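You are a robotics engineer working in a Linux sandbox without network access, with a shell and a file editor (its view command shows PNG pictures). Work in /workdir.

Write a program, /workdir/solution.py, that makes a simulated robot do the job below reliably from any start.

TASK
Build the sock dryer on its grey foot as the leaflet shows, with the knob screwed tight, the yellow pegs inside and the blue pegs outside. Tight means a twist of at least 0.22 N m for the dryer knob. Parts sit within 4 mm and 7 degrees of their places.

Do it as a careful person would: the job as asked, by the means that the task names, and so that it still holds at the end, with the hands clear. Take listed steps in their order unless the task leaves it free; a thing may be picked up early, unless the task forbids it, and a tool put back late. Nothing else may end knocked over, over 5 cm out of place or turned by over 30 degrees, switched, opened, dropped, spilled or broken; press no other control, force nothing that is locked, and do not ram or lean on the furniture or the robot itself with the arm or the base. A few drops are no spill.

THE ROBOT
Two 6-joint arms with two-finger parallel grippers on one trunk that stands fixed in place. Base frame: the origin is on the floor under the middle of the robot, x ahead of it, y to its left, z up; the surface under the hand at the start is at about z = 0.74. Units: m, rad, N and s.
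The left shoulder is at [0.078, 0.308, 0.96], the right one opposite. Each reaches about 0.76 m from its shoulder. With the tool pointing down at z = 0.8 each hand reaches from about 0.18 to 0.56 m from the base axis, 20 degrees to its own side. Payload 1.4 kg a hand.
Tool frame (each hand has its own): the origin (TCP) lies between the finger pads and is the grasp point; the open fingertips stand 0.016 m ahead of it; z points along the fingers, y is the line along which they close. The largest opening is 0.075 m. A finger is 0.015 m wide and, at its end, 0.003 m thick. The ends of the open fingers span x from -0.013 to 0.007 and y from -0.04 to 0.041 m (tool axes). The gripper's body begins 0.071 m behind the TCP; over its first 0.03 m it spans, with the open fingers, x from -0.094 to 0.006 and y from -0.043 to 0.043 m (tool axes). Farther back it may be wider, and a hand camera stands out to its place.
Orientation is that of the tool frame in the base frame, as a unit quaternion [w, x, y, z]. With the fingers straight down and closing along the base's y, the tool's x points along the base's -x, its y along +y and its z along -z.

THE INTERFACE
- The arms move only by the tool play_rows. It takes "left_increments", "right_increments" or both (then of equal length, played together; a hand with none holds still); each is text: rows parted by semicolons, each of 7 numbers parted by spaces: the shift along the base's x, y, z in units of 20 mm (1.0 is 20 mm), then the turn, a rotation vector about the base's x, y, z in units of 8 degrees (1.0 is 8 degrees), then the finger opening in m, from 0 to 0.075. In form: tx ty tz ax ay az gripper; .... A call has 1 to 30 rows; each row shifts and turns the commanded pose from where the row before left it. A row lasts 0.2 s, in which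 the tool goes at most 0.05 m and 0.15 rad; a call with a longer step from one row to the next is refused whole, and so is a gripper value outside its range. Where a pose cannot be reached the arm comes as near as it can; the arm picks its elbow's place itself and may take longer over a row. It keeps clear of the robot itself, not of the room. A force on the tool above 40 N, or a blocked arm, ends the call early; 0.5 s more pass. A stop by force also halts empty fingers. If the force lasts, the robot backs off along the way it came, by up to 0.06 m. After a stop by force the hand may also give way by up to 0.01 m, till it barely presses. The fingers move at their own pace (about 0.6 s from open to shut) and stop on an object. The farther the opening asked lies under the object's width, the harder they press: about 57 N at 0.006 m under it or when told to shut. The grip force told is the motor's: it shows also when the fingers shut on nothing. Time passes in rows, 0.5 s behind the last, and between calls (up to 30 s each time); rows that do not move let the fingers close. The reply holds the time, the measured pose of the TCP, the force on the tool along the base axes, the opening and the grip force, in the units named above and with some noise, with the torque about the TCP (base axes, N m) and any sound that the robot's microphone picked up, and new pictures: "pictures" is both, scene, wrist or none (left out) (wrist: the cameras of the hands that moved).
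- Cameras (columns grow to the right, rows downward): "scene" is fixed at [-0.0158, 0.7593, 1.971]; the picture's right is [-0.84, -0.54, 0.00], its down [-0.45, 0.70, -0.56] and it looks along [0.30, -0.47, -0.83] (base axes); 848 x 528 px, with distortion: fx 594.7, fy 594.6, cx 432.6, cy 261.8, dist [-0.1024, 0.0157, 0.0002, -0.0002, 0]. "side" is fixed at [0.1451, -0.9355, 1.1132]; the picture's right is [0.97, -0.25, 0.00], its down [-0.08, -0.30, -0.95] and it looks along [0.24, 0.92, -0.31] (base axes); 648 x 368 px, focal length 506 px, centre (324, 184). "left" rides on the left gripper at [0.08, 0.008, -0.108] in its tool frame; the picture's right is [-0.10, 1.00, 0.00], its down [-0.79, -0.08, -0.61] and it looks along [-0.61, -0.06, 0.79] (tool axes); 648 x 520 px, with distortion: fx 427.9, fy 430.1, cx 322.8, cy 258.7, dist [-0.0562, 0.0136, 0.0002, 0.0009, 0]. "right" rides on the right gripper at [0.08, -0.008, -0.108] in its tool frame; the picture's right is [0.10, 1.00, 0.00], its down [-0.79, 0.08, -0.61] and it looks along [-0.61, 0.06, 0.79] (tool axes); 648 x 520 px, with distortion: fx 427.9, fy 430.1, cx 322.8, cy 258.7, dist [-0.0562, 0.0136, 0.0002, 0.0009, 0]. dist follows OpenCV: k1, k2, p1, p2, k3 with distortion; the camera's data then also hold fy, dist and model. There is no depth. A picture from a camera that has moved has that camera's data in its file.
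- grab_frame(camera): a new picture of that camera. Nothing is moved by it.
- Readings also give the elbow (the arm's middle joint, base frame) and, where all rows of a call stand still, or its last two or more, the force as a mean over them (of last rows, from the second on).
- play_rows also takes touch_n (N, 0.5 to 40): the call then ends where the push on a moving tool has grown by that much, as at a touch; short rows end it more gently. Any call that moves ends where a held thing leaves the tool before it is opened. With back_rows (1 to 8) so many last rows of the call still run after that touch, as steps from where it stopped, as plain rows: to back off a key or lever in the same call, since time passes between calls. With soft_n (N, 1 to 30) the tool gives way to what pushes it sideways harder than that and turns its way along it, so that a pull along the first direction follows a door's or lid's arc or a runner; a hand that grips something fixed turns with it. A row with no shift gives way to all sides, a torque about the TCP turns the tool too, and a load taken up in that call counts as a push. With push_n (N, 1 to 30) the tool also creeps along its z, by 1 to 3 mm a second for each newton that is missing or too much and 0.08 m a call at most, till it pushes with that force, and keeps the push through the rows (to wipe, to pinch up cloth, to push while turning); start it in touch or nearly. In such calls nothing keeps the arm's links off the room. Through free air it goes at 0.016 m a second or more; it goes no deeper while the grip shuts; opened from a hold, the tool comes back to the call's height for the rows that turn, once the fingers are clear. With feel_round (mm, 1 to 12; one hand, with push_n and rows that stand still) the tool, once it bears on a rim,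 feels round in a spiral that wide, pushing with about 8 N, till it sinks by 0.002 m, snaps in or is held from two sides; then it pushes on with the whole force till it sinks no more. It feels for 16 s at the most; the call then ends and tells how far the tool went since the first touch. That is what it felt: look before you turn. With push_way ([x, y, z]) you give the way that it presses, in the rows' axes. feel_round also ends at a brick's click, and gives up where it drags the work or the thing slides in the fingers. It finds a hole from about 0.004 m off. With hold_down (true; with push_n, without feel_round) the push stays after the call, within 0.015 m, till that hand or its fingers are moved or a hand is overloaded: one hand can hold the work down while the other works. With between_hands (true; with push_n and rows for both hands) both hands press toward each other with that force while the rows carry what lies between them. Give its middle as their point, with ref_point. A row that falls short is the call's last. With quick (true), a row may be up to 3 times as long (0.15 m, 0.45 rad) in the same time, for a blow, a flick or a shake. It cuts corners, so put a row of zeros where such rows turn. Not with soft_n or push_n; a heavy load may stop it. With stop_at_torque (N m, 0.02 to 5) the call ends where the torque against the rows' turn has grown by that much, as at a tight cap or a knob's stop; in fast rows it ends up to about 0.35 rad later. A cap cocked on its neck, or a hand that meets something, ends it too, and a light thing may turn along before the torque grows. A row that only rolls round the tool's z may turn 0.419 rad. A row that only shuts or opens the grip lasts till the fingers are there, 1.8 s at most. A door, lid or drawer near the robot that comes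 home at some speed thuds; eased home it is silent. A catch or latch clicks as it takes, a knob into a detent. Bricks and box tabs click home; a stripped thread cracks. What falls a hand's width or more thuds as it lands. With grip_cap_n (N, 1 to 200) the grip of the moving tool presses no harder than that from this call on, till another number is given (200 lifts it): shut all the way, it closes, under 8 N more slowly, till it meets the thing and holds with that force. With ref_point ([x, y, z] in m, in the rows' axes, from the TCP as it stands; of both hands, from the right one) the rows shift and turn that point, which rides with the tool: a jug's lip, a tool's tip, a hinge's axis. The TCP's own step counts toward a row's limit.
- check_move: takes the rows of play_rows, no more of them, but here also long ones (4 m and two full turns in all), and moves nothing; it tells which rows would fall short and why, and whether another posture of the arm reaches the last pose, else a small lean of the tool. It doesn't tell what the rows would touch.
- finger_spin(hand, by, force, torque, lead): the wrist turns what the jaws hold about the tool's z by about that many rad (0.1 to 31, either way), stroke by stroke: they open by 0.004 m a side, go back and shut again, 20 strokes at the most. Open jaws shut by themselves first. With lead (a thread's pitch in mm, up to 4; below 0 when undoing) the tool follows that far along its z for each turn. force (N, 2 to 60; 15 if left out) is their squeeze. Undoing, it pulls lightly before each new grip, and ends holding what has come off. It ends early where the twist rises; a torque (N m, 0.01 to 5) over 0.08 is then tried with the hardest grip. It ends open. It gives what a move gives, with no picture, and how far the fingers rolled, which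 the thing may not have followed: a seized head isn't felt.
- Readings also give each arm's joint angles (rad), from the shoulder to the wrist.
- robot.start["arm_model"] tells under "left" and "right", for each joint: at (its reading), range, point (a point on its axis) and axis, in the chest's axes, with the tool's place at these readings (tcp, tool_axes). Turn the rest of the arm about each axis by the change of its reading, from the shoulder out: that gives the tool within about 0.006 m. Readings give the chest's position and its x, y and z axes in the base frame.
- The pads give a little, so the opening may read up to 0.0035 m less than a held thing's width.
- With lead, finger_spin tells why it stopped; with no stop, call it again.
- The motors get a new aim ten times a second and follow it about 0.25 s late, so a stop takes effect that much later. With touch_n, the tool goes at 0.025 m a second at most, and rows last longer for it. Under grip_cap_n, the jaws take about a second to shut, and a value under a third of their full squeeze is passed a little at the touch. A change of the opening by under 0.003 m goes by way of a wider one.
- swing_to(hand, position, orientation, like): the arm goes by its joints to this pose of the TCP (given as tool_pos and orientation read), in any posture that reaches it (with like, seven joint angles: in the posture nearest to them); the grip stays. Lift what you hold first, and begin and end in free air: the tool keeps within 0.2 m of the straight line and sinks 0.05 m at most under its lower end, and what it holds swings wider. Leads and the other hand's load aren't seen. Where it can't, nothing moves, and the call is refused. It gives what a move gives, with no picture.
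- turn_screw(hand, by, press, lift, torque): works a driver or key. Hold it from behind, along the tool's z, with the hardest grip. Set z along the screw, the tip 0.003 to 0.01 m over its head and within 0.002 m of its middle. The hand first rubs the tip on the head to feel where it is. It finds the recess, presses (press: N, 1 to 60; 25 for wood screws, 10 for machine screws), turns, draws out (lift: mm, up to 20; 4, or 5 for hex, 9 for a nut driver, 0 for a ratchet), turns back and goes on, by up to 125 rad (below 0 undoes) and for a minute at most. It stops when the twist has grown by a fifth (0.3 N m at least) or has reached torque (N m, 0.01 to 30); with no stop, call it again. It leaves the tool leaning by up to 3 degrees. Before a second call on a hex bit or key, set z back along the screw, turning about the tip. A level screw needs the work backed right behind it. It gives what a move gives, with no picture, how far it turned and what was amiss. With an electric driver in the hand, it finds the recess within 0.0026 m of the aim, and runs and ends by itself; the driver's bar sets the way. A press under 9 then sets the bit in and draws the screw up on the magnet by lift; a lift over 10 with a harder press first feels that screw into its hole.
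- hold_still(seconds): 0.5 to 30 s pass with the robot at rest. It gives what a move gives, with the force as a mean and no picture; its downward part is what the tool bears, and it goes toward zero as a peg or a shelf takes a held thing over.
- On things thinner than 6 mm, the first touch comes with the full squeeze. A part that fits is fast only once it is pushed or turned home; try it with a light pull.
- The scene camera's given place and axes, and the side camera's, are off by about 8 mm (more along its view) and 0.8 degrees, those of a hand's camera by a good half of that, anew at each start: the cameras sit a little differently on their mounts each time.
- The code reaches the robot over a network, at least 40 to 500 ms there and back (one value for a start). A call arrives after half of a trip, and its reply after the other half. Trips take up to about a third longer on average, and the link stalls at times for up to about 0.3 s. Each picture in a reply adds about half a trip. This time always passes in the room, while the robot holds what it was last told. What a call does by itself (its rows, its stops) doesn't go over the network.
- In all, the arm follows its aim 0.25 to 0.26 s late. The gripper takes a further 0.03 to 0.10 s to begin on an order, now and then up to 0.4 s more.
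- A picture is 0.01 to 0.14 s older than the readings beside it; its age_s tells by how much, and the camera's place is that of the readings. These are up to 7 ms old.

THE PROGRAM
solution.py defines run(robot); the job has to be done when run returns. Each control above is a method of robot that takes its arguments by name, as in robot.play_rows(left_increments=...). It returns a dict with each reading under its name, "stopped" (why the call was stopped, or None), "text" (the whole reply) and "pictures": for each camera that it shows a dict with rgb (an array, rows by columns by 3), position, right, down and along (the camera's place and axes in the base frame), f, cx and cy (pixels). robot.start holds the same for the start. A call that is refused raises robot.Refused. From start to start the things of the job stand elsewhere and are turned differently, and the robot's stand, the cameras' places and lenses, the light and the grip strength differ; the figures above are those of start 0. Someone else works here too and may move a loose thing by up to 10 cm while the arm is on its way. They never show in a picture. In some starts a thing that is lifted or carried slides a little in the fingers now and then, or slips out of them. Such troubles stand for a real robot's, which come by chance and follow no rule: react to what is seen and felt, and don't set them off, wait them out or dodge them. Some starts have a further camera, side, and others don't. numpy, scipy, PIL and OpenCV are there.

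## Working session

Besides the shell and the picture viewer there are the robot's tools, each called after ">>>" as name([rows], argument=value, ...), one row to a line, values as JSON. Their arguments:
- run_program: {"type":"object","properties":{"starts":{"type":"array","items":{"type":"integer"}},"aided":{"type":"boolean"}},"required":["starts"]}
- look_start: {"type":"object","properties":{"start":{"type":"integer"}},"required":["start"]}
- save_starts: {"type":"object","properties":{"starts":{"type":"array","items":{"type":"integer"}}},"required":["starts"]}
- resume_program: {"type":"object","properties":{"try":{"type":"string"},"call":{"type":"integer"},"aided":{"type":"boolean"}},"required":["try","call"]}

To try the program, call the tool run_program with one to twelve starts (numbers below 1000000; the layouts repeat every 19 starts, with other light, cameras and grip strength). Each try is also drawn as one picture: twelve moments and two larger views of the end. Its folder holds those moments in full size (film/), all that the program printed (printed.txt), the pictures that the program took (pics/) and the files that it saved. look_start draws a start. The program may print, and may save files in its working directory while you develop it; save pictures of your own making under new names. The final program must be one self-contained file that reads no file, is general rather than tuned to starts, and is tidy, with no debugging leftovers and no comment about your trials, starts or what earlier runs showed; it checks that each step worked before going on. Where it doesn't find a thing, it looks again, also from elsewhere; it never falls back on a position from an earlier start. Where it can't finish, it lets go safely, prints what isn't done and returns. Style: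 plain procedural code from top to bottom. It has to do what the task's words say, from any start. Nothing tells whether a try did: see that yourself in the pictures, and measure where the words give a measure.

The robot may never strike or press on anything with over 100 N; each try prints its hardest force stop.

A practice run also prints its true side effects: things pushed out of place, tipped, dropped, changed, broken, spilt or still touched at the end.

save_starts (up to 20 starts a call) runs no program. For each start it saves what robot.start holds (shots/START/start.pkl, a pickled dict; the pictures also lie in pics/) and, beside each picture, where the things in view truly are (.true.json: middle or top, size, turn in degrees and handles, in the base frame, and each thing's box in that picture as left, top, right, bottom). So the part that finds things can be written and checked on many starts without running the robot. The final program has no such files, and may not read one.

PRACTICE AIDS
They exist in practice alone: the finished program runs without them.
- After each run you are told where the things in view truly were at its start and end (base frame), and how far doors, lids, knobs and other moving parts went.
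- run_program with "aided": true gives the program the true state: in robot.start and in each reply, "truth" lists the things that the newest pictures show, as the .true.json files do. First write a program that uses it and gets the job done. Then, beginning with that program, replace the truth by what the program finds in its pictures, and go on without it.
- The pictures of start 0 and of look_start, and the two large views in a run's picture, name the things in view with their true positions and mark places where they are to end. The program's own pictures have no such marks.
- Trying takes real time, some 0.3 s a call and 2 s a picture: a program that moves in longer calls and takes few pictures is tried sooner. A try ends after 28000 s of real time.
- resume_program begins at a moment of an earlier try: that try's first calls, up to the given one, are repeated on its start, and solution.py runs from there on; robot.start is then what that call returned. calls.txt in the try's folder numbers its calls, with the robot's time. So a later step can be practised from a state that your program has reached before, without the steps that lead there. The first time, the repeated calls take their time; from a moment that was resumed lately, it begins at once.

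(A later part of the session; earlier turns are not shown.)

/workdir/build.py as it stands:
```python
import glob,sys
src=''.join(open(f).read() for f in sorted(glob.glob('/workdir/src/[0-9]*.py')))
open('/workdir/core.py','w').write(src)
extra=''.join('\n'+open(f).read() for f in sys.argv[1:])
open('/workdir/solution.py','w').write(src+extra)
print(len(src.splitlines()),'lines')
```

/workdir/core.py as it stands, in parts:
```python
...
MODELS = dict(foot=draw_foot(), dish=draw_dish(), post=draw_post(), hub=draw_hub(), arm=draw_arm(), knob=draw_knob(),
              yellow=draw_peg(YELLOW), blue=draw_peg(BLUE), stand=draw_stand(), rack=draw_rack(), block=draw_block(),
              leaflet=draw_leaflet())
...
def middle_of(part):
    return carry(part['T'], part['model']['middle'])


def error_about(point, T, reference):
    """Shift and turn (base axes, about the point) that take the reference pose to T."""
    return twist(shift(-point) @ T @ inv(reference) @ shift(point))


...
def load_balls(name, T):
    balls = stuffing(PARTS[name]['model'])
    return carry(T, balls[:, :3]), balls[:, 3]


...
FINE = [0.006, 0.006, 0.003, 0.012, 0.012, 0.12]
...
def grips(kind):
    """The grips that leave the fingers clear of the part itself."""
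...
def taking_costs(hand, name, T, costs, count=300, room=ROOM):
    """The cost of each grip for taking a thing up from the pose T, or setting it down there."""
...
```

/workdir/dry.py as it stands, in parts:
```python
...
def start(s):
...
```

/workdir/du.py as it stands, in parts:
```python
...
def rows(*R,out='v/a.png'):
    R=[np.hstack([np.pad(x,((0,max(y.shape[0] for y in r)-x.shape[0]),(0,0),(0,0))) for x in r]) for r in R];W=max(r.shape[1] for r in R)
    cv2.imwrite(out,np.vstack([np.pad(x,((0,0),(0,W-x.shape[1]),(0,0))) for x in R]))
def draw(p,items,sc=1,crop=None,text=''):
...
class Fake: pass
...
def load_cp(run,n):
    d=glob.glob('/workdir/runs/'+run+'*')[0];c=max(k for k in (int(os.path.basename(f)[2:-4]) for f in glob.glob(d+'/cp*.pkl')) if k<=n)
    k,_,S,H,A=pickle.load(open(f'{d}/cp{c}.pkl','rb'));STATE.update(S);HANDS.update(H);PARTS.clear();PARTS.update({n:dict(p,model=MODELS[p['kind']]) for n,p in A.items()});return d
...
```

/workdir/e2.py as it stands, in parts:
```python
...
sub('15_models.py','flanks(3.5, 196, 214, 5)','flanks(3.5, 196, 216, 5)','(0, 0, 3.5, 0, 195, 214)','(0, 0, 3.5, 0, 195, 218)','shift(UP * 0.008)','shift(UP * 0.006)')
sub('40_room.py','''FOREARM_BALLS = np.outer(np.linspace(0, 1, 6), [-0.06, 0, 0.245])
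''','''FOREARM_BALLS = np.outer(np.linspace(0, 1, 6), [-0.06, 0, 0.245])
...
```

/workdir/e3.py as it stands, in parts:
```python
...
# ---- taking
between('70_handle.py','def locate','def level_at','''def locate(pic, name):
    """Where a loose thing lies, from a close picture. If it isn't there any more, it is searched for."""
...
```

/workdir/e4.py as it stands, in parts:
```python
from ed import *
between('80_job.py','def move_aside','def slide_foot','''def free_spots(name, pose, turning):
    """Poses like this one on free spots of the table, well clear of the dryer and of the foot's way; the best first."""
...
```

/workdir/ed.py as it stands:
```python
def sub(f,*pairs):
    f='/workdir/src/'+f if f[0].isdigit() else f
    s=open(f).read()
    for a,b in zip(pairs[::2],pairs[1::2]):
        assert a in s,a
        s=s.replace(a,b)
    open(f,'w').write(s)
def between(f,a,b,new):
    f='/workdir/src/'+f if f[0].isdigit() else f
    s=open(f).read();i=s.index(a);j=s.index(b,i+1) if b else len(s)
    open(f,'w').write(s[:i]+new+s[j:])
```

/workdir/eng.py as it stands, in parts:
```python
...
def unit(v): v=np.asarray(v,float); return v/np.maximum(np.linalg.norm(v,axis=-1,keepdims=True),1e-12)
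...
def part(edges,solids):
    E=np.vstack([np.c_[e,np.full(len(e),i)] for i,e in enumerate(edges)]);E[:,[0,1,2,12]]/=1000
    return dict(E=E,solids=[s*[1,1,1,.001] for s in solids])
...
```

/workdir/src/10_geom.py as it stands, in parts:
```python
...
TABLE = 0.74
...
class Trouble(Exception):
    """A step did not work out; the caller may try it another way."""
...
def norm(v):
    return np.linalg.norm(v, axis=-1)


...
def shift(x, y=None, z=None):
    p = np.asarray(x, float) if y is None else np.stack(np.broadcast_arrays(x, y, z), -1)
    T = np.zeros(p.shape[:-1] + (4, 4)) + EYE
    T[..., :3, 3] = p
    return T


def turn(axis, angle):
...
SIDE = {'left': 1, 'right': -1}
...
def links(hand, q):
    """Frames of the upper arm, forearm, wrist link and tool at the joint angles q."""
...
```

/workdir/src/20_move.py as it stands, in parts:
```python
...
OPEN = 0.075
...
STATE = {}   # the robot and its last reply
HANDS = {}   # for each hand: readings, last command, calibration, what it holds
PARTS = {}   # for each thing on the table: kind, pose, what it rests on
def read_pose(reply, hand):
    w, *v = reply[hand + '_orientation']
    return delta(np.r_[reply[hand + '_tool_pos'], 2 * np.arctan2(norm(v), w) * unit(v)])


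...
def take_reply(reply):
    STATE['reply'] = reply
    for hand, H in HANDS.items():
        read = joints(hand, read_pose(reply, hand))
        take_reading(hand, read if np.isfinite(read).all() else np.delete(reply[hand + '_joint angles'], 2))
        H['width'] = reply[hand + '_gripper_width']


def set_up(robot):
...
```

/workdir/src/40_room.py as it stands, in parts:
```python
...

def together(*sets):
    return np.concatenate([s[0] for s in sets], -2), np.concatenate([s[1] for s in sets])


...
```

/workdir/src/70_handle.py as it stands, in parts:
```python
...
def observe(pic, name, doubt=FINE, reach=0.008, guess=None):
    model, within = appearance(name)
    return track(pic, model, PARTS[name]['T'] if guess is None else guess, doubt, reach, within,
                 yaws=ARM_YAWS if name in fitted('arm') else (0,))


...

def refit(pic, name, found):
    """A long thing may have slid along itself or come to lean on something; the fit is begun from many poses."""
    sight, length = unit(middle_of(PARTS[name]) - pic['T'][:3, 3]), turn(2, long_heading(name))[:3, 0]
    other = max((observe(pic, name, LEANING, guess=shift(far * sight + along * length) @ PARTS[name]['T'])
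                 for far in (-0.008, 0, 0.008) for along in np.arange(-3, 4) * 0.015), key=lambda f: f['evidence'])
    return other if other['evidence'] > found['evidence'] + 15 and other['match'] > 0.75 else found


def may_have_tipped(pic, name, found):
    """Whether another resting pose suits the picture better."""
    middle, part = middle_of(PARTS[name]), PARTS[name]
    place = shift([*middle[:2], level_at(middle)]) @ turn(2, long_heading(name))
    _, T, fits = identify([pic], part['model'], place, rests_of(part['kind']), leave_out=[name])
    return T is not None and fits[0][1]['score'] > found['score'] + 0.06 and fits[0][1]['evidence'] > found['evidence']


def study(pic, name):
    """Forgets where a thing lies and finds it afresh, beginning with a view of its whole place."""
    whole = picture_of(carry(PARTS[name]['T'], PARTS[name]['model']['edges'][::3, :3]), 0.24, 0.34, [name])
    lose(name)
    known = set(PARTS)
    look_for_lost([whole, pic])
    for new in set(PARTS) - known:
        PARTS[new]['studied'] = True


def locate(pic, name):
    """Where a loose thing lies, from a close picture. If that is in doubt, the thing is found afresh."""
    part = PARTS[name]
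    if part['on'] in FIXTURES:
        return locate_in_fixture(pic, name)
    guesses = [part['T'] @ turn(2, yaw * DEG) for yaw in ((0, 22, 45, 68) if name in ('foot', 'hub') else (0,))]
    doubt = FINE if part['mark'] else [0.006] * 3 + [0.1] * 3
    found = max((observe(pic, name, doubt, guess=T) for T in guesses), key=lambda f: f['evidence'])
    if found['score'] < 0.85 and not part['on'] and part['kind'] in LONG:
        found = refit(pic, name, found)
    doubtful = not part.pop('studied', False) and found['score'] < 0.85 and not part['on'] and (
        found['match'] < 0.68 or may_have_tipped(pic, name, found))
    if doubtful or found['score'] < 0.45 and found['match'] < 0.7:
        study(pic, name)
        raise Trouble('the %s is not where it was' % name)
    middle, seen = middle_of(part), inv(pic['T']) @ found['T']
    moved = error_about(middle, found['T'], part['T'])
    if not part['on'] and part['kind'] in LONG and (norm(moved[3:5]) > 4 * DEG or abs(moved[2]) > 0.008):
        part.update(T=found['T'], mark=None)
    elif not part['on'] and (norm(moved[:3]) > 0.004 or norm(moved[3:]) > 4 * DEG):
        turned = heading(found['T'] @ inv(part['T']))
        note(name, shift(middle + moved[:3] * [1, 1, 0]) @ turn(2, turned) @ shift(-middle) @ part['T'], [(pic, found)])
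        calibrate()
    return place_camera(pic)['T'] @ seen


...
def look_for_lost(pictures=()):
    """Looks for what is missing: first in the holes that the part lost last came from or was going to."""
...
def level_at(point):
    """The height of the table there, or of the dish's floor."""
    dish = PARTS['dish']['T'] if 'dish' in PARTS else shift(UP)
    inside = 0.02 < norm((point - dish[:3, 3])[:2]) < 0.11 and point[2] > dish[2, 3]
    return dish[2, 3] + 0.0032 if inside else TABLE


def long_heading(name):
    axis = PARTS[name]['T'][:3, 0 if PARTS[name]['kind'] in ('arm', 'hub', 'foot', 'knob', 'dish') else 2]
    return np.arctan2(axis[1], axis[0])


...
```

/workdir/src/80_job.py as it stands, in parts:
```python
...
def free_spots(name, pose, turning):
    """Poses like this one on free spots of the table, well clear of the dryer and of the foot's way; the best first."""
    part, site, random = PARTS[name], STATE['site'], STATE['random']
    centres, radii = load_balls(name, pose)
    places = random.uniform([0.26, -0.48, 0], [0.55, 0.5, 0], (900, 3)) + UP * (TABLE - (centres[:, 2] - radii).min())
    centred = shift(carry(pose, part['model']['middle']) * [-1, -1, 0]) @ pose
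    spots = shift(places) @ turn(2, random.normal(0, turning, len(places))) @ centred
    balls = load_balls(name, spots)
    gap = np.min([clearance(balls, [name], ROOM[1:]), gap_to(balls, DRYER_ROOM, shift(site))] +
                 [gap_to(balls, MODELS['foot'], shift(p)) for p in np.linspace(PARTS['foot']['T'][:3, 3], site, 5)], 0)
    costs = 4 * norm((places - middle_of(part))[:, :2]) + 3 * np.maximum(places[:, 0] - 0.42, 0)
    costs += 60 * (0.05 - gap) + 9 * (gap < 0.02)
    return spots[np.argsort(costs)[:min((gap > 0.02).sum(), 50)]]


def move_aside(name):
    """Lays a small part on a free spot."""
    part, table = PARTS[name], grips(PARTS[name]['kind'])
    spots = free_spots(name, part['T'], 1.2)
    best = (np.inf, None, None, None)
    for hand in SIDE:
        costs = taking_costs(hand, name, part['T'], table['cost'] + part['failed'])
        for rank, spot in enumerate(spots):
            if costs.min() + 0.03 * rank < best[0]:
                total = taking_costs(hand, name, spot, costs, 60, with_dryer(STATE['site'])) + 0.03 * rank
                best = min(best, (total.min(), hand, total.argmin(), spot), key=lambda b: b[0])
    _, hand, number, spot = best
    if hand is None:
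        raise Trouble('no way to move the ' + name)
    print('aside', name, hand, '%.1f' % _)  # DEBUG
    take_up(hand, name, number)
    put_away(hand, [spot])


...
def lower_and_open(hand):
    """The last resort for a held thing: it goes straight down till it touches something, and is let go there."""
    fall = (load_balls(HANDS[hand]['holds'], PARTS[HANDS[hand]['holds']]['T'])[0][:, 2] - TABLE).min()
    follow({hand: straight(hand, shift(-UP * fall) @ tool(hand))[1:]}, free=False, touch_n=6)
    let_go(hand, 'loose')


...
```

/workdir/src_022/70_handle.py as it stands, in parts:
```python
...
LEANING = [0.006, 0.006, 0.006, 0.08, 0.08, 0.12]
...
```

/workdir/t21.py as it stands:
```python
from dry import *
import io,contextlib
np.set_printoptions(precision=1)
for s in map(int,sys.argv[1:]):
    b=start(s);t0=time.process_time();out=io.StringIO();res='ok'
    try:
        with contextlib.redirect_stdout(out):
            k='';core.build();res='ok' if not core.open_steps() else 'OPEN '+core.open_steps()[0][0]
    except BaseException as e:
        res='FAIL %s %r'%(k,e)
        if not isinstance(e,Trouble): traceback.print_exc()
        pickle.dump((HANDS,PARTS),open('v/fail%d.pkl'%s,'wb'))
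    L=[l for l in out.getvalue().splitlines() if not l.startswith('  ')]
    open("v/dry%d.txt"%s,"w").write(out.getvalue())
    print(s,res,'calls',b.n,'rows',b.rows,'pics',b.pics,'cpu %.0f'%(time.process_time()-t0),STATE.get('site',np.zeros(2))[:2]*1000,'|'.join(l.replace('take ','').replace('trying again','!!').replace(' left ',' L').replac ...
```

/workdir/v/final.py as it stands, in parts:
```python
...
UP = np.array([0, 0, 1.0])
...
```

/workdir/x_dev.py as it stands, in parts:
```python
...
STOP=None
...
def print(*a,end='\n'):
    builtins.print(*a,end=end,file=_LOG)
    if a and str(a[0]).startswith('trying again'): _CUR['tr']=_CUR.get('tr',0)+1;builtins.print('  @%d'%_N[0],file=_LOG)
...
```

```bash
cd /workdir && python - <<'E'
from ed import *
between('70_handle.py','def refit(','def may_have_tipped','''def refit(pic, name, found):
    """A long thing may have slid along itself or come to lean on something; the fit is begun from many poses."""
    sight, length = unit(middle_of(PARTS[name]) - pic['T'][:3, 3]), turn(2, long_heading(name))[:3, 0]
    for doubt, distances in ((FINE, [0]), (LEANING, [-0.008, 0, 0.008])):
        other = max((observe(pic, name, doubt, guess=shift(far * sight + along * length) @ PARTS[name]['T'])
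                     for far in distances for along in np.arange(-3, 4) * 0.015), key=lambda f: f['evidence'])
        if other['evidence'] > found['evidence'] + 15 and other['match'] > 0.75:
            found = other
    return found


''')
sub('70_handle.py','def study(pic, name):','def study(name, *pictures):','look_for_lost([whole, pic])','look_for_lost([whole, *pictures])','study(pic, name)','study(name, pic)')
sub('80_job.py','''    if hand is None:
        raise Trouble('no way to move the ' + name)''','''    if hand is None:
        study(name)
        raise Trouble('no way to move the ' + name)''')
E
python build.py x_dev.py
cat >> du.py <<'E'
def load_overlay(run,n):
    """as load_shot, the picture rebuilt from its overlay"""
    d=glob.glob('/workdir/runs/'+run+'*')[0];D=pickle.load(open(f'{d}/f{n:04d}.pkl','rb'))
    load_cp(run,max(n,15));H,A=D['snap']
    for h in SIDE: HANDS[h].update(H[h])
    PARTS.clear();PARTS.update({k:dict(p,model=MODELS[p['kind']]) for k,p in A.items()})
    im=cv2.imread(f'{d}/o{n:04d}.jpg')[::-1,::-1].copy();med=cv2.medianBlur(im,7);dd=im.astype(int)-med
    m=cv2.dilate(((dd[...,2]-dd[...,0])>25).astype(np.uint8),np.ones((3,3),np.uint8))
    im=cv2.resize(cv2.inpaint(im,m,3,cv2.INPAINT_NS),None,fx=.5,fy=.5,interpolation=cv2.INTER_AREA)
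    return dict(D['pic'],rgb=(255*(im[...,::-1]/255.)**(1/.75)).astype(np.uint8)),D['fits']
E
cat > t112.py <<'E'
from du import *
r=Fake();r.start=pickle.load(open('shots/0/start.pkl','rb'));set_up(r)
p,f=load_overlay('027_start129',232)
show=lambda t,f:print(t,'ev %.0f score %.2f match %.2f n %d'%(f['evidence'],f['score'],f['match'],f['count']),error_about(middle_of(PARTS['arm0']),f['T'],PARTS['arm0']['T'])*[1e3,1e3,1e3,57,57,57])
for k,v in f.items(): show('run '+k,v)
a=observe(p,'arm0',FINE);show('first',a)
b=refit(p,'arm0',a);show('refit',b)
rows([draw(p,[(MODELS['arm'],x['T'],[])],1) for x in (a,b)])
E
python t112.py
cat > t113.py <<'E'
from du import *
r=Fake();r.start=pickle.load(open('shots/0/start.pkl','rb'));set_up(r)
for run in ('027_start121','027_start124','027_start118'):
    d='runs/'+run;n=max(int(f[-8:-4]) for f in glob.glob(d+'/f0*.pkl')+glob.glob(d+'/f1*.pkl'))
    load_overlay(run,n)
    for nm,p in PARTS.items():
        if p['state']=='loose' and not p['on'] and level_at(middle_of(p))>TABLE:
            print(run,n,nm,middle_of(p)*1e3,PARTS['dish']['T'][:3,3]*1e3,p['T'][:3,2],'lowest',((load_balls(nm,p['T'])[0][:,2]-load_balls(nm,p['T'])[1]).min()-level_at(middle_of(p)))*1e3)
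            tb=grips(p['kind'])
            for h in SIDE:
                c=taking_costs(h,nm,p['T'],tb['cost']);print('  ',h,np.isfinite(c).sum(),c.min())
E
python t113.py
```

```text
3038 lines
run arm3 ev 74 score 0.95 match 0.95 n 86 [ 7.87  5.18 -5.51  2.62  5.04  0.78]
run arm1 ev 21 score 0.90 match 0.90 n 38 [-37.08 -24.54  -3.97   4.28   3.29   0.56]
run arm2 ev 49 score 0.94 match 0.94 n 64 [-11.93  -7.94  -4.34   4.91   2.27   0.43]
run arm4 ev 52 score 0.71 match 0.72 n 78 [19.76 12.82 -3.79  4.69  2.48  0.54]
run arm5 ev -3 score 0.46 match 0.46 n 60 [43.21 28.39 -4.68  3.96  2.98  0.66]
first ev 28 score 0.68 match 0.74 n 55 [-7.51 -5.81 -5.36 -0.13  0.17  0.69]
refit ev 69 score 0.92 match 0.93 n 85 [ 8.05  5.27 -5.24  2.48  5.36  0.78]
027_start121 877 blue0 [295.95 -29.85 767.43] [287.73  30.55 758.73] [ 0.05  1.   -0.04] lowest -1.7588202591987123
   left 0 inf
   right 0 inf
027_start124 706 blue0 [369.85 -10.87 767.72] [292.31  11.97 758.8 ] [-0.46 -0.89 -0.04] lowest -1.534170214442243
   left 0 inf
   right 1 5.839369069783891
```

View /workdir/v/a.png

```text
The path /workdir/v/a.png does not exist. Please provide a valid path.
```

```bash
cd /workdir && cat >> t112.py <<'E'
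name='arm0'
length=turn(2,long_heading(name))[:3,0]
for al in np.arange(-3,4)*.015: show('flat %d'%(al*1e3),observe(p,name,FINE,guess=shift(al*length)@PARTS[name]['T']))
E
python t112.py | tail -7
```

```text
flat -45 ev 6 score 0.59 match 0.63 n 25 [-40.56 -28.19  -3.34   0.07   0.19   0.96]
flat -30 ev 17 score 0.67 match 0.71 n 34 [-25.3  -18.02  -3.23   0.12   0.19   0.68]
flat -15 ev 19 score 0.61 match 0.67 n 44 [-15.31 -11.31  -3.76   0.09   0.21   0.69]
flat 0 ev 28 score 0.68 match 0.74 n 55 [-7.51 -5.81 -5.36 -0.13  0.17  0.69]
flat 15 ev 47 score 0.74 match 0.77 n 65 [ 3.81  1.81 -6.03 -0.22  0.17  0.7 ]
flat 30 ev 22 score 0.48 match 0.60 n 64 [19.8  12.26 -3.67  0.1  -0.01  1.17]
flat 45 ev 3 score 0.43 match 0.56 n 73 [32.7  21.11 -3.56  0.2   0.01  1.59]
```

View /workdir/v/a.png

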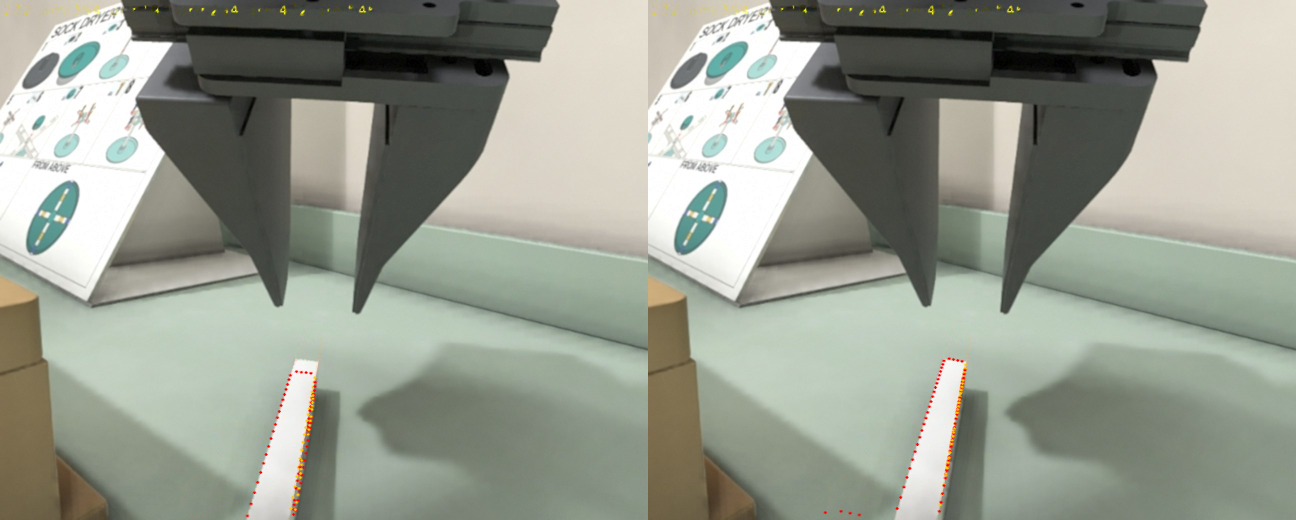

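```bash
cd /workdir && python - <<'E'
from ed import *
sub('70_handle.py','''        part.update(T=found['T'], mark=None)
''','''        part.update(T=shift(UP * max(TABLE - lowest_point(name, found['T']), 0)) @ found['T'], mark=None)
''')
sub('40_room.py','''def together(*sets):''','''def lowest_point(name, T):
    centres, radii = load_balls(name, T)
    return (centres[:, 2] - radii).min()


def together(*sets):''')
sub('80_job.py','''    centres, radii = load_balls(name, pose)
    places = random.uniform([0.26, -0.48, 0], [0.55, 0.5, 0], (900, 3)) + UP * (TABLE - (centres[:, 2] - radii).min())
''','''    places = random.uniform([0.26, -0.48, 0], [0.55, 0.5, 0], (900, 3)) + UP * (TABLE - lowest_point(name, pose))
''','''    fall = (load_balls(HANDS[hand]['holds'], PARTS[HANDS[hand]['holds']]['T'])[0][:, 2] - TABLE).min()
''','''    fall = lowest_point(HANDS[hand]['holds'], PARTS[HANDS[hand]['holds']]['T']) - TABLE + 0.004
''')
E
cat x_lab.py | head -30; cat build.py; cat final.py
```

```text
def lab(kind,trials,watcher):
    while not holder(): fetch(kind)
    hand=holder();on,seat=choose_place(hand);name=HANDS[hand]['holds'];depth,tip,_=FITS[kind]
    put_in(hand,on,seat)
    ref=off_place(name,on,seat);print('REF',ref/MM)
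    set_pose(on,shift((PARTS[on]['T']@seat)[:3,:3]@(ref*[1,1,0]))@PARTS[on]['T']);T0=PARTS[on]['T']
    for k,(v,ex,ey,yaw) in enumerate(trials):
        draw_out(hand,on,seat)
        set_pose(on,shift([ex*MM,ey*MM,0])@T0@turn(2,yaw*DEG))
        if v=='tilt' and kind=='post': EDGE_FIRST[kind]=7*DEG
        print('\nT',v,ex,ey,yaw,end='')
        ok=enter_place(hand,on,seat,k)
        set_pose(on,T0)
        if ok and k%4==0: push_home(hand,on,seat)
        print('\nR',ok)
        if k%4==3: see_held(take_picture(hand))
    raise SystemExit('lab done')
OFF=[(0,0,0),(2,0,1),(0,-2,-1),(-2,2,0),(3,1,2),(-1,-3,0),(-3,0,-2),(2,3,1)]
LABS={1:('dish 1',lambda:lab('dish',[('tilt',*o) for o in OFF*3],False)),
      2:('post 1',lambda:lab('post',[(v,*o) for v in('plain','plain','tilt') for o in OFF],True))}
LABS[4]=LABS[1];LABS[5]=LABS[2]
_run=run
def run(robot):
    import glob
    for k in LABS:
        s=pickle.load(open('/workdir/shots/%d/start.pkl'%k,'rb'))
        if norm(np.subtract(s['left_tool_pos'],robot.start['left_tool_pos']))+norm(np.subtract(s['right_tool_pos'],robot.start['right_tool_pos']))<0.003: _CUR['lab']=LABS[k];say('lab',k)
    _run(robot)
_next2=next_step
def next_step():
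import glob,sys
src=''.join(open(f).read() for f in sorted(glob.glob('/workdir/src/[0-9]*.py')))
open('/workdir/core.py','w').write(src)
extra=''.join('\n'+open(f).read() for f in sys.argv[1:])
open('/workdir/solution.py','w').write(src+extra)
print(len(src.splitlines()),'lines')
"""builds solution.py without debug lines and lints it"""
import glob,ast,re,sys,builtins,collections
src=''.join(l for f in sorted(glob.glob('/workdir/src/[0-9]*.py')) for l in open(f) if '# DEBUG' not in l)
open('/workdir/v/final.py' if 'check' in sys.argv else '/workdir/solution.py','w').write(src)
tree=ast.parse(src);loads=collections.Counter(n.id for n in ast.walk(tree) if isinstance(n,ast.Name) and isinstance(n.ctx,ast.Load))
top=set()
for n in tree.body:
    names=[n.name] if isinstance(n,(ast.FunctionDef,ast.ClassDef)) else [a.asname or a.name for a in n.names] if isinstance(n,(ast.Import,ast.ImportFrom)) else [m.id for t in getattr(n,'targets',[]) for m in ast.walk(t) if isinstance(m,ast.Name)]
    for k in names:
        if k in top: print('twice',k)
        top.add(k)
        if not loads[k] and k!='run': print('unused',k)
for f in tree.body:
    if isinstance(f,ast.FunctionDef):
        st={n.id for n in ast.walk(f) if isinstance(n,ast.Name) and isinstance(n.ctx,ast.Store)}|{a.arg for a in ast.walk(f) if isinstance(a,ast.arg)}|{g.name for g in ast.walk(f) if isinstance(g,(ast.FunctionDef,ast.ExceptHandler))}
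        ld={n.id for n in ast.walk(f) if isinstance(n,ast.Name) and isinstance(n.ctx,ast.Load)}
        if st-ld-{'_',f.name,None}: print(f.name,'unused',st-ld-{'_',f.name})
        if ld-st-top-set(dir(builtins)): print(f.name,'UNDEFINED',ld-st-top-set(dir(builtins)))
        if (st&top)-{f.name}: print(f.name,'shadows',(st&top)-{f.name})
L=src.splitlines();print(len(L),'lines;',{w:sum(len(l)>w for l in L) for w in(120,130,140,150)})
```

```bash
cd /workdir && sed -n 1,135p src/20_move.py; grep -l "def resume\|RESUME" *.py src_*/* 2>/dev/null
```

```text
# ---------------------------------------------------------------- moving the hands

OPEN = 0.075
FELL_SHORT = 'the arm fell short'
PLAY = 0.0032
STICTION = np.array([4.5e-3 + PLAY, 9e-3, 8e-3, 7e-3, 7e-3, 6.5e-3])
STIFFNESS = np.array([80, 80, 80, 10, 10, 10.0])
MID_POSTURE = np.array([0.3, 0.3, 1.7, 1.1, 1.57, 0])
# joint zeros, joint gains, joint terms that only turn the tool, tool shift and turn, base shift and turn
ERROR_SIZES = np.repeat([0.015, 0.012, 0.02, 0.002, 0.02, 0.002, 0.01], [6, 6, 6, 3, 3, 3, 3])
CAMERA_MOUNT = {'left': delta([0.0797, 0.0078, -0.1070, -0.4966, -0.5471, 1.6008]),
                'right': delta([0.0799, -0.0076, -0.1077, -0.5338, -0.4835, 1.4153])}

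STATE = {}   # the robot and its last reply
HANDS = {}   # for each hand: readings, last command, calibration, what it holds
PARTS = {}   # for each thing on the table: kind, pose, what it rests on


def read_pose(reply, hand):
    w, *v = reply[hand + '_orientation']
    return delta(np.r_[reply[hand + '_tool_pos'], 2 * np.arctan2(norm(v), w) * unit(v)])


def tool_at(hand, q, errors=None):
    """Where the tool truly is when the joints read q. ERROR_SIZES lists the terms."""
    e = HANDS[hand]['errors'] if errors is None else errors
    q = q + e[:6] + e[6:12] * (q - MID_POSTURE)
    T, turned = links(hand, np.array([q, q + e[12:18]]))[3]
    base = delta(e[24:30])
    T[..., :3, :3] = base[:3, :3] @ turned[..., :3, :3]
    T[..., :3, 3] += base[:3, 3]
    return T @ delta(e[18:24])


def joints_for(hand, T, rounds=3):
    """What the joints read when the tool truly is at T."""
    read = T @ inv(tool(hand)) @ links(hand, HANDS[hand]['q'])[3]
    for _ in range(rounds - 1):
        read = read @ inv(tool_at(hand, joints(hand, read))) @ T
    return joints(hand, read)


def tool(hand):
    return tool_at(hand, HANDS[hand]['q'])


def take_reading(hand, read):
    """The first joint has play: the arm follows its motor only once that is taken up."""
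    H = HANDS[hand]
    H['motors'] = read
    H['q'] = np.r_[np.clip(H['turned_at'], read[0] - PLAY, read[0] + PLAY), read[1:]]
    H['turned_at'] = H['q'][0]
    if H['holds']:
        PARTS[H['holds']]['T'] = tool(hand) @ H['grasp']


def take_reply(reply):
    STATE['reply'] = reply
    for hand, H in HANDS.items():
        read = joints(hand, read_pose(reply, hand))
        take_reading(hand, read if np.isfinite(read).all() else np.delete(reply[hand + '_joint angles'], 2))
        H['width'] = reply[hand + '_gripper_width']


def set_up(robot):
    PARTS.clear()
    STATE.clear()
    STATE.update(robot=robot, sightings=[], absent=[], lost=(None, None), lost_at=np.array([0.35, 0, 0]),
                 random=np.random.default_rng(1))
    for hand in SIDE:
        HANDS[hand] = dict(sent=read_pose(robot.start, hand), sag=np.array([1, -2.5, -2.5, 0, 1, 1]) * 1e-3,
                           turned_at=robot.start[hand + '_joint angles'][0], errors=np.zeros(len(ERROR_SIZES)),
                           mount=CAMERA_MOUNT[hand], opening=OPEN, holds=None, place=None)
    take_reply(robot.start)


def commands(hand, path, idle):
    """Poses to command so that the sticky joints follow the path, and each joint's last direction."""
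    H = HANDS[hand]
    lead = np.zeros(6) if idle else (joints(hand, H['sent']) - H['q'] - H['sag']) / STICTION
    lead = np.clip(np.nan_to_num(lead), -1, 1)
    aims = []
    for before, q in zip([H['q'], *path], path):
        lead = np.clip(lead + (q - before) / 1e-3, -1, 1)
        aims.append(q + H['sag'] + STICTION * lead)
    return links(hand, np.clip(aims, LOWEST + 0.005, HIGHEST - 0.005))[3], lead


def rows_between(poses, openings):
    steps = [np.r_[b[:3, 3] - a[:3, 3], twist(b @ inv(a))[3:]] for a, b in zip(poses, poses[1:])]
    return np.c_[np.array(steps) / np.repeat([0.02, 8 * DEG], 3), openings]


def send(poses, **options):
    """Plays the commanded poses of one or both hands; returns why the robot stopped, or None."""
    tables = {h: rows_between([HANDS[h]['sent'], *P], [HANDS[h]['opening']] * len(P)) for h, P in poses.items()}
    size = np.max([np.maximum(norm(t[:, :3]) / 2.4, norm(t[:, 3:6]) / 1.05) for t in tables.values()], 0)
    pieces = size.astype(int) + 1
    for t in tables.values():
        t[:, :6] /= pieces[:, None]
    tables = {h: np.repeat(t, pieces, 0) for h, t in tables.items()}
    for first in range(0, pieces.sum(), 30):
        rows = {h + '_increments': ';'.join(' '.join('%.5f' % v for v in row) for row in t[first:first + 30])
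                for h, t in tables.items()}
        reply = STATE['robot'].play_rows(pictures='none', **rows, **options)
        take_reply(reply)
        stopped = reply['stopped'] or 'out of reach' in reply['text'] and FELL_SHORT
        for hand, t in tables.items():
            H = HANDS[hand]
            for row in t[first:first + 30]:
                tcp = H['sent'][:3, 3]
                H['sent'] = delta(np.r_[tcp + 0.02 * row[:3], 8 * DEG * row[3:6]]) @ shift(-tcp) @ H['sent']
            if stopped:
                H['sent'] = read_pose(reply, hand) if reply['stopped'] else links(hand, H['q'] + H['sag'])[3]
        for hand, H in HANDS.items():
            if has_slipped(hand):
                raise Trouble('the %s slipped out of the %s hand' % (H['holds'], hand))
        if stopped:
            return stopped
    return None


def has_slipped(hand):
    H = HANDS[hand]
    return H['holds'] and H['opening'] == 0 and H['width'] < H['slips_at']


def follow(paths, free=True, **options):
    """Follows joint paths, one row a point. In free air it learns how far the joints sag."""
    count = max(len(path) for path in paths.values())
    plans = {h: commands(h, [*path, *[path[-1]] * (count - len(path))], False) for h, path in paths.items()}
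    for hand, path in paths.items():
        swing = np.r_[HANDS[hand]['q'][0], np.array(path)[:, 0]]
```

```bash
cd /workdir && cat > x_res.py <<'E'
CP='/workdir/runs/027_start122/cp79.pkl';CALL=81;STOP='hub 1'
def survey(robot):
    k,_,S,H,A=pickle.load(open(CP,'rb'));STATE.update(S);HANDS.update(H);PARTS.update({n:dict(p,model=MODELS[p['kind']]) for n,p in A.items()})
    _N[0]=CALL;take_reply(robot.start)
    for h,H in HANDS.items():
        if norm((H['sent']-read_pose(robot.start,h))[:3,3])>.02: H['sent']=links(h,H['q']+H['sag'])[3]
        H['opening']=min(OPEN,H['width'])
E
python build.py x_dev.py x_res.py; timeout 500 python t21.py 0 3
```

```text
3042 lines
0 ok calls 305 rows 2195 pics 111 cpu 25 [290.  20.] aside arm3 L0.5|dish L0.3||post L0.5||hub L0.7||arm0 R0.4||arm2 R0.5||arm1 L1.6||arm3 L2.3||knob L0.9||yellow0 R1.0||yellow1 R1.1||yellow6 R1.3||yellow7 R1.7||blue2 R1.0||blue3 R1.2||blue5 R1.6||blue4 R1.6|
3 ok calls 300 rows 2103 pics 111 cpu 21 [290.   0.] dish L0.3||post L0.2||hub L1.1||arm1 L0.4||arm0 R2.1||arm2 L1.3||arm3 R2.3||knob L0.9||yellow1 R1.0||yellow0 R1.1||yellow6 R1.2||yellow7 R1.3||blue2 R1.0||blue3 R1.2||blue4 R1.4||blue5 R1.4|
```

>>> resume_program(try="027_start122", call=81)

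```text
start 122: the program ran to its end; ended at 714 s after 280 calls; force stops 0; side effects: none; picture: runs/028_start122/film.png
truly, at the start (base frame, m): dryer foot middle [0.482, 0.017, 0.766], turned -179.0 degrees; drip dish middle [0.318, 0.243, 0.753], turned -87.0 degrees; square post middle [0.508, 0.193, 0.855], turned -96.0 degrees; dryer hub middle [0.499, 0.308, 0.751], turned -114.0 degrees; dryer arm middle [0.245, 0.013, 0.749], turned -109.0 degrees; yellow sock peg middle [0.451, -0.2, 0.788], turned -77.0 degrees; blue sock peg middle [0.498, -0.19, 0.788], turned -77.0 degrees; dryer arm middle [0.267, -0.32, 0.759], turned -99.0 degrees; yellow sock peg middle [0.461, -0.245, 0.788], turned -77.0 degrees; blue sock peg middle [0.508, -0.235, 0.788], turned -77.0 degrees; dryer arm middle [0.315, -0.328, 0.759], turned -99.0 degrees; yellow sock peg middle [0.518, -0.279, 0.788], turned -77.0 degrees; blue sock peg middle [0.471, -0.29, 0.788], turned -77.0 degrees; dryer arm middle [0.338, -0.008, 0.749], turned -61.0 degrees; yellow sock peg middle [0.528, -0.324, 0.788], turned -77.0 degrees; blue sock peg middle [0.481, -0.335, 0.788], turned -77.0 degrees
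truly, at the end (base frame, m): dryer foot middle [0.29, 0.02, 0.766], turned -176.0 degrees; drip dish middle [0.289, 0.02, 0.771], turned -76.0 degrees; square post middle [0.289, 0.02, 0.865], turned -86.0 degrees; dryer hub middle [0.499, 0.308, 0.751], turned -114.0 degrees; dryer arm middle [0.27, 0.468, 0.749], turned -56.0 degrees; yellow sock peg middle [0.451, -0.2, 0.788], turned -77.0 degrees; blue sock peg middle [0.498, -0.19, 0.788], turned -77.0 degrees; dryer arm middle [0.267, -0.32, 0.759], turned -99.0 degrees; yellow sock peg middle [0.461, -0.245, 0.788], turned -77.0 degrees; blue sock peg middle [0.508, -0.235, 0.788], turned -77.0 degrees; dryer arm middle [0.315, -0.328, 0.759], turned -99.0 degrees; yellow sock peg middle [0.518, -0.279, 0.788], turned -77.0 degrees; blue sock peg middle [0.471, -0.29, 0.788], turned -77.0 degrees; dryer arm middle [0.355, -0.191, 0.749], turned -62.0 degrees; yellow sock peg middle [0.528, -0.324, 0.788], turned -77.0 degrees; blue sock peg middle [0.481, -0.335, 0.788], turned -77.0 degrees
ended: SystemExit('stop')
step hub 1 calls 361 cpu 22 troubles 4
```

```bash
cd /workdir && cut -c1-170 runs/028_start122/log.txt | grep -v '^$' | head -70
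```

```text
== step dish 1 call 81 pics 0 cpu 0
take dish left 0.3
  peck dish l [ 0.3 -0.2 36.3]    [ 0.8 -0.3 32.7] [-0.  0.  4.]
  draw dish l [ 0.3 -4.6 37.4]    [-1.1  8.6 26.1] [ 0. -0.  1.]    [-2.3  4.1 16.9] [ 1. -2.  0.]
  push    [-0.4  1.8 14.9] [ 0. -0. 15.]
  sway 3    [-1.5  3.  15.2] [ 2. -0. 10.]  SLID dish [ -1.  -0.  -0.  -0. -19.  -0.] 84
    align l 84 25 n7   home [-1.1 -1.3 18.3]
  sway 3    [-4.3  4.8 23.8] [1. 0. 9.]  SLID dish [  0.   0.   1.   0. -14.   0.] 92
    align l 92 27 n10   home [-4.9  2.8 25.6]
  outtrying again: out of reach
  @111
  outtrying again: out of reach
  @111
trying again: the foot is not where it was
  @128
== step the foot call 128 pics 9 cpu 5
== step dish 1 call 150 pics 11 cpu 6
take dish left 0.3
  peck dish l [ 0.4 -0.4 36.5]    [ 0.7 -0.6 26.4] [0. 0. 1.]
  push    [-1.6 -0.8  0.2] [ 1. -0.  3.]    align l 83 82 n38 [-0.9 -0.2  0.7  0.1  0.   0.2]
  home [-0.8 -0.6 -0.2]
    check dish 90 87 [-0.6 -1.  -1.5]
== step post 1 call 174 pics 16 cpu 9
take post left 0.3
    align l 88 0 n0     align r 92 83 n39 [-5.1 -2.1 -0.5 -0.1  0.2 -0.2]
    align l 84 0 n0     align r 72 73 n31 [ 0.3 -1.  -1.   0.   0.2 -0.2]
  peck post l [-6.2  6.9 35.7]    [-5.3  6.9 34.7] [-1.  0. 11.]
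  sway 2    [-3.3  6.  35.1] [-2.  2.  4.]    [-3.   5.1 34.8] [-0. -0. 10.]
  out    [-4.   8.1 40.7] [ 1. -0. -1.]    align l 90 0 n0     align r 81 77 n33 [-0.9  1.2 -1.3  0.   0.  -0.2]
  peck post l [-4.1  6.7 35.9]    [-3.7  7.1 34.6] [-1.  1. 11.]
  draw post l [-2.7  6.8 36.2]    [-3.8  4.1 34.5] [1. 3. 3.]    [-0.8  5.4 35.1] [-0. -3. 10.]    [ 0.1  4.9 35.1] [-0.  2.  7.]
  sway 2    [-0.4  4.8 35.3] [-1.  1.  4.]    [ 0.6  4.6 34.9] [-1.  1.  7.]
  out    [-5.7  7.8 40.9] [-0.  2. -1.]    align l 89 0 n0     align r 83 87 n36 [ 0.1  0.4 -0.1 -0.1  0.1 -0. ]
  peck post l [-5.5  7.4 35.6]    [-5.1  7.7 34.9] [-2.  2. 10.]
  sway 2    [-3.8  7.6 35. ] [-0.  2.  6.]    [-3.6  7.  35.1] [-1.  1.  7.]
  out    [-5.5  8.7 41.2] [-1.  1. -2.]    align l 89 0 n0     align r 91 72 n31 [ 0.4 -0.2 -0.  -0.   0.   0.1]
  peck post l [-5.1  8.4 35.1]    [-4.6  8.  34.6] [-0. -0. 11.]
  draw post l [-2.8  5.6 35.4]    [-4.2  6.6 35.2] [ 1. -1.  6.]    [-3.3  5.9 34.4] [-3.  3.  8.]    [-2.5  4.8 34.7] [-2.  3.  5.]
  sway 2    [-1.5  5.  34.8] [-2.  4.  5.]    [-1.3  4.  34.6] [-0.  0.  8.]
  out    [-4.3  8.4 43.1] [ 0. -1.  0.]    align l 89 0 n0     align r 72 74 n33 [-0.2 -0.2 -1.8 -0.   0.1  0.2]
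  peck post l [-3.3  6.1 36.9]    [-3.4  6.4 36. ] [ 1. -0. 11.]
  sway 2    [-3.4  6.  36.5] [1. 2. 5.]    [-3.1  6.1 36.1] [-1.  1. 10.]
  out    [-5.3  7.6 43.1] [-1.  2. -1.]  again foot 74 [-2.9 -4.4  0.   0.   0.   5.4]
trying again: the post does not go in
  @277
    align l 88 0 n0     align r 92 77 n37 [-3.7 -0.1  0.6 -0.1  0.1 -0.3]
    align l 88 0 n0     align r 88 58 n29 [ 0.2  0.3 -0.2 -0.1  0.1 -0.2]
  peck post l [-6.6  6.6 34.3]    [-5.8  7.1 33.9] [-1. -1.  9.]
  sway 2    [-5.1  6.7 33.7] [-0.  1.  4.]    [-4.5  6.3 33.7] [-1.  2.  5.]
  out    [-8.   9.5 36.7] [-1.  0. -2.]
  out    [-8.9 11.  37. ] [-0.  0. -2.]
  out    [-8.6 10.9 36. ] [-1. -0. -2.]
  out    [-8.6 10.2 37.2] [-2.  1. -2.]    align l 88 0 n0     align r 91 68 n28 [ 0.5  0.5 -0.1 -0.1  0.1 -0.2]
  peck post l [-5.1  6.8 34.6]    [-5.5  6.6 33.8] [-0.  0. 10.]
  draw post l [ 2.  10.9 35.4]    [-2.3  5.2 33.1] [-1.  1.  4.]    [ 0.2  6.2 33.9] [-1. -1.  9.]    [ 1.3  6.3 33.9] [-0.  2.  5.]
  sway 2    [-0.4  6.  34.1] [-1.  2.  4.]    [ 0.6  5.5 33.8] [ 1. -0. 10.]
  out    [-6.9 10.2 37.7] [-0.  0. -2.]
  out    [-7.9  9.7 38.1] [-2.  1. -2.]
  out    [-6.9  9.3 38. ] [-1.  1. -2.]
  out    [-7.9  9.9 37.3] [-1.  2. -3.]    align l 87 0 n0     align r 92 68 n27 [ 0.1  0.3 -0.1 -0.   0.   0.1]
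  peck post l [-5.2  5.6 34.4]    [-5.   5.9 33.9] [-0. -1. 10.]
  sway 2    [-3.5  5.9 33.7] [-1.  3.  5.]    [-3.6  5.4 33.5] [-1.  3.  5.]
  out    [-8.7  8.9 37.1] [ 0.  0. -2.]
  out    [-8.3  9.4 36.3] [-1. -0. -1.]
  out    [-8.3 10.9 35.9] [-0. -0. -2.]
  out    [-8.5  9.6 38.5] [-1. -1. -1.]    align l 87 0 n0     align r 93 70 n29 [ 0.2  0.1 -0.4 -0.   0.1  0.1]
  peck post l [-3.7  4.5 34.8]    [-3.6  4.3 34.3] [-0. -1. 10.]
  draw post l [ 3.6 -2.5 36.9]    [-3.2  5.6 31.1] [ 3. -3.  2.]    [-2.2  3.9 19.6] [-2.  3. -1.]
  push    [ 1.4  0.  14.4] [-1.  0. 14.]
  sway 3    [5.6 3.3 0.3] [ 4. -2.  2.]    align l 86 0 n0   home [ 2.   1.8 -2.5]
```

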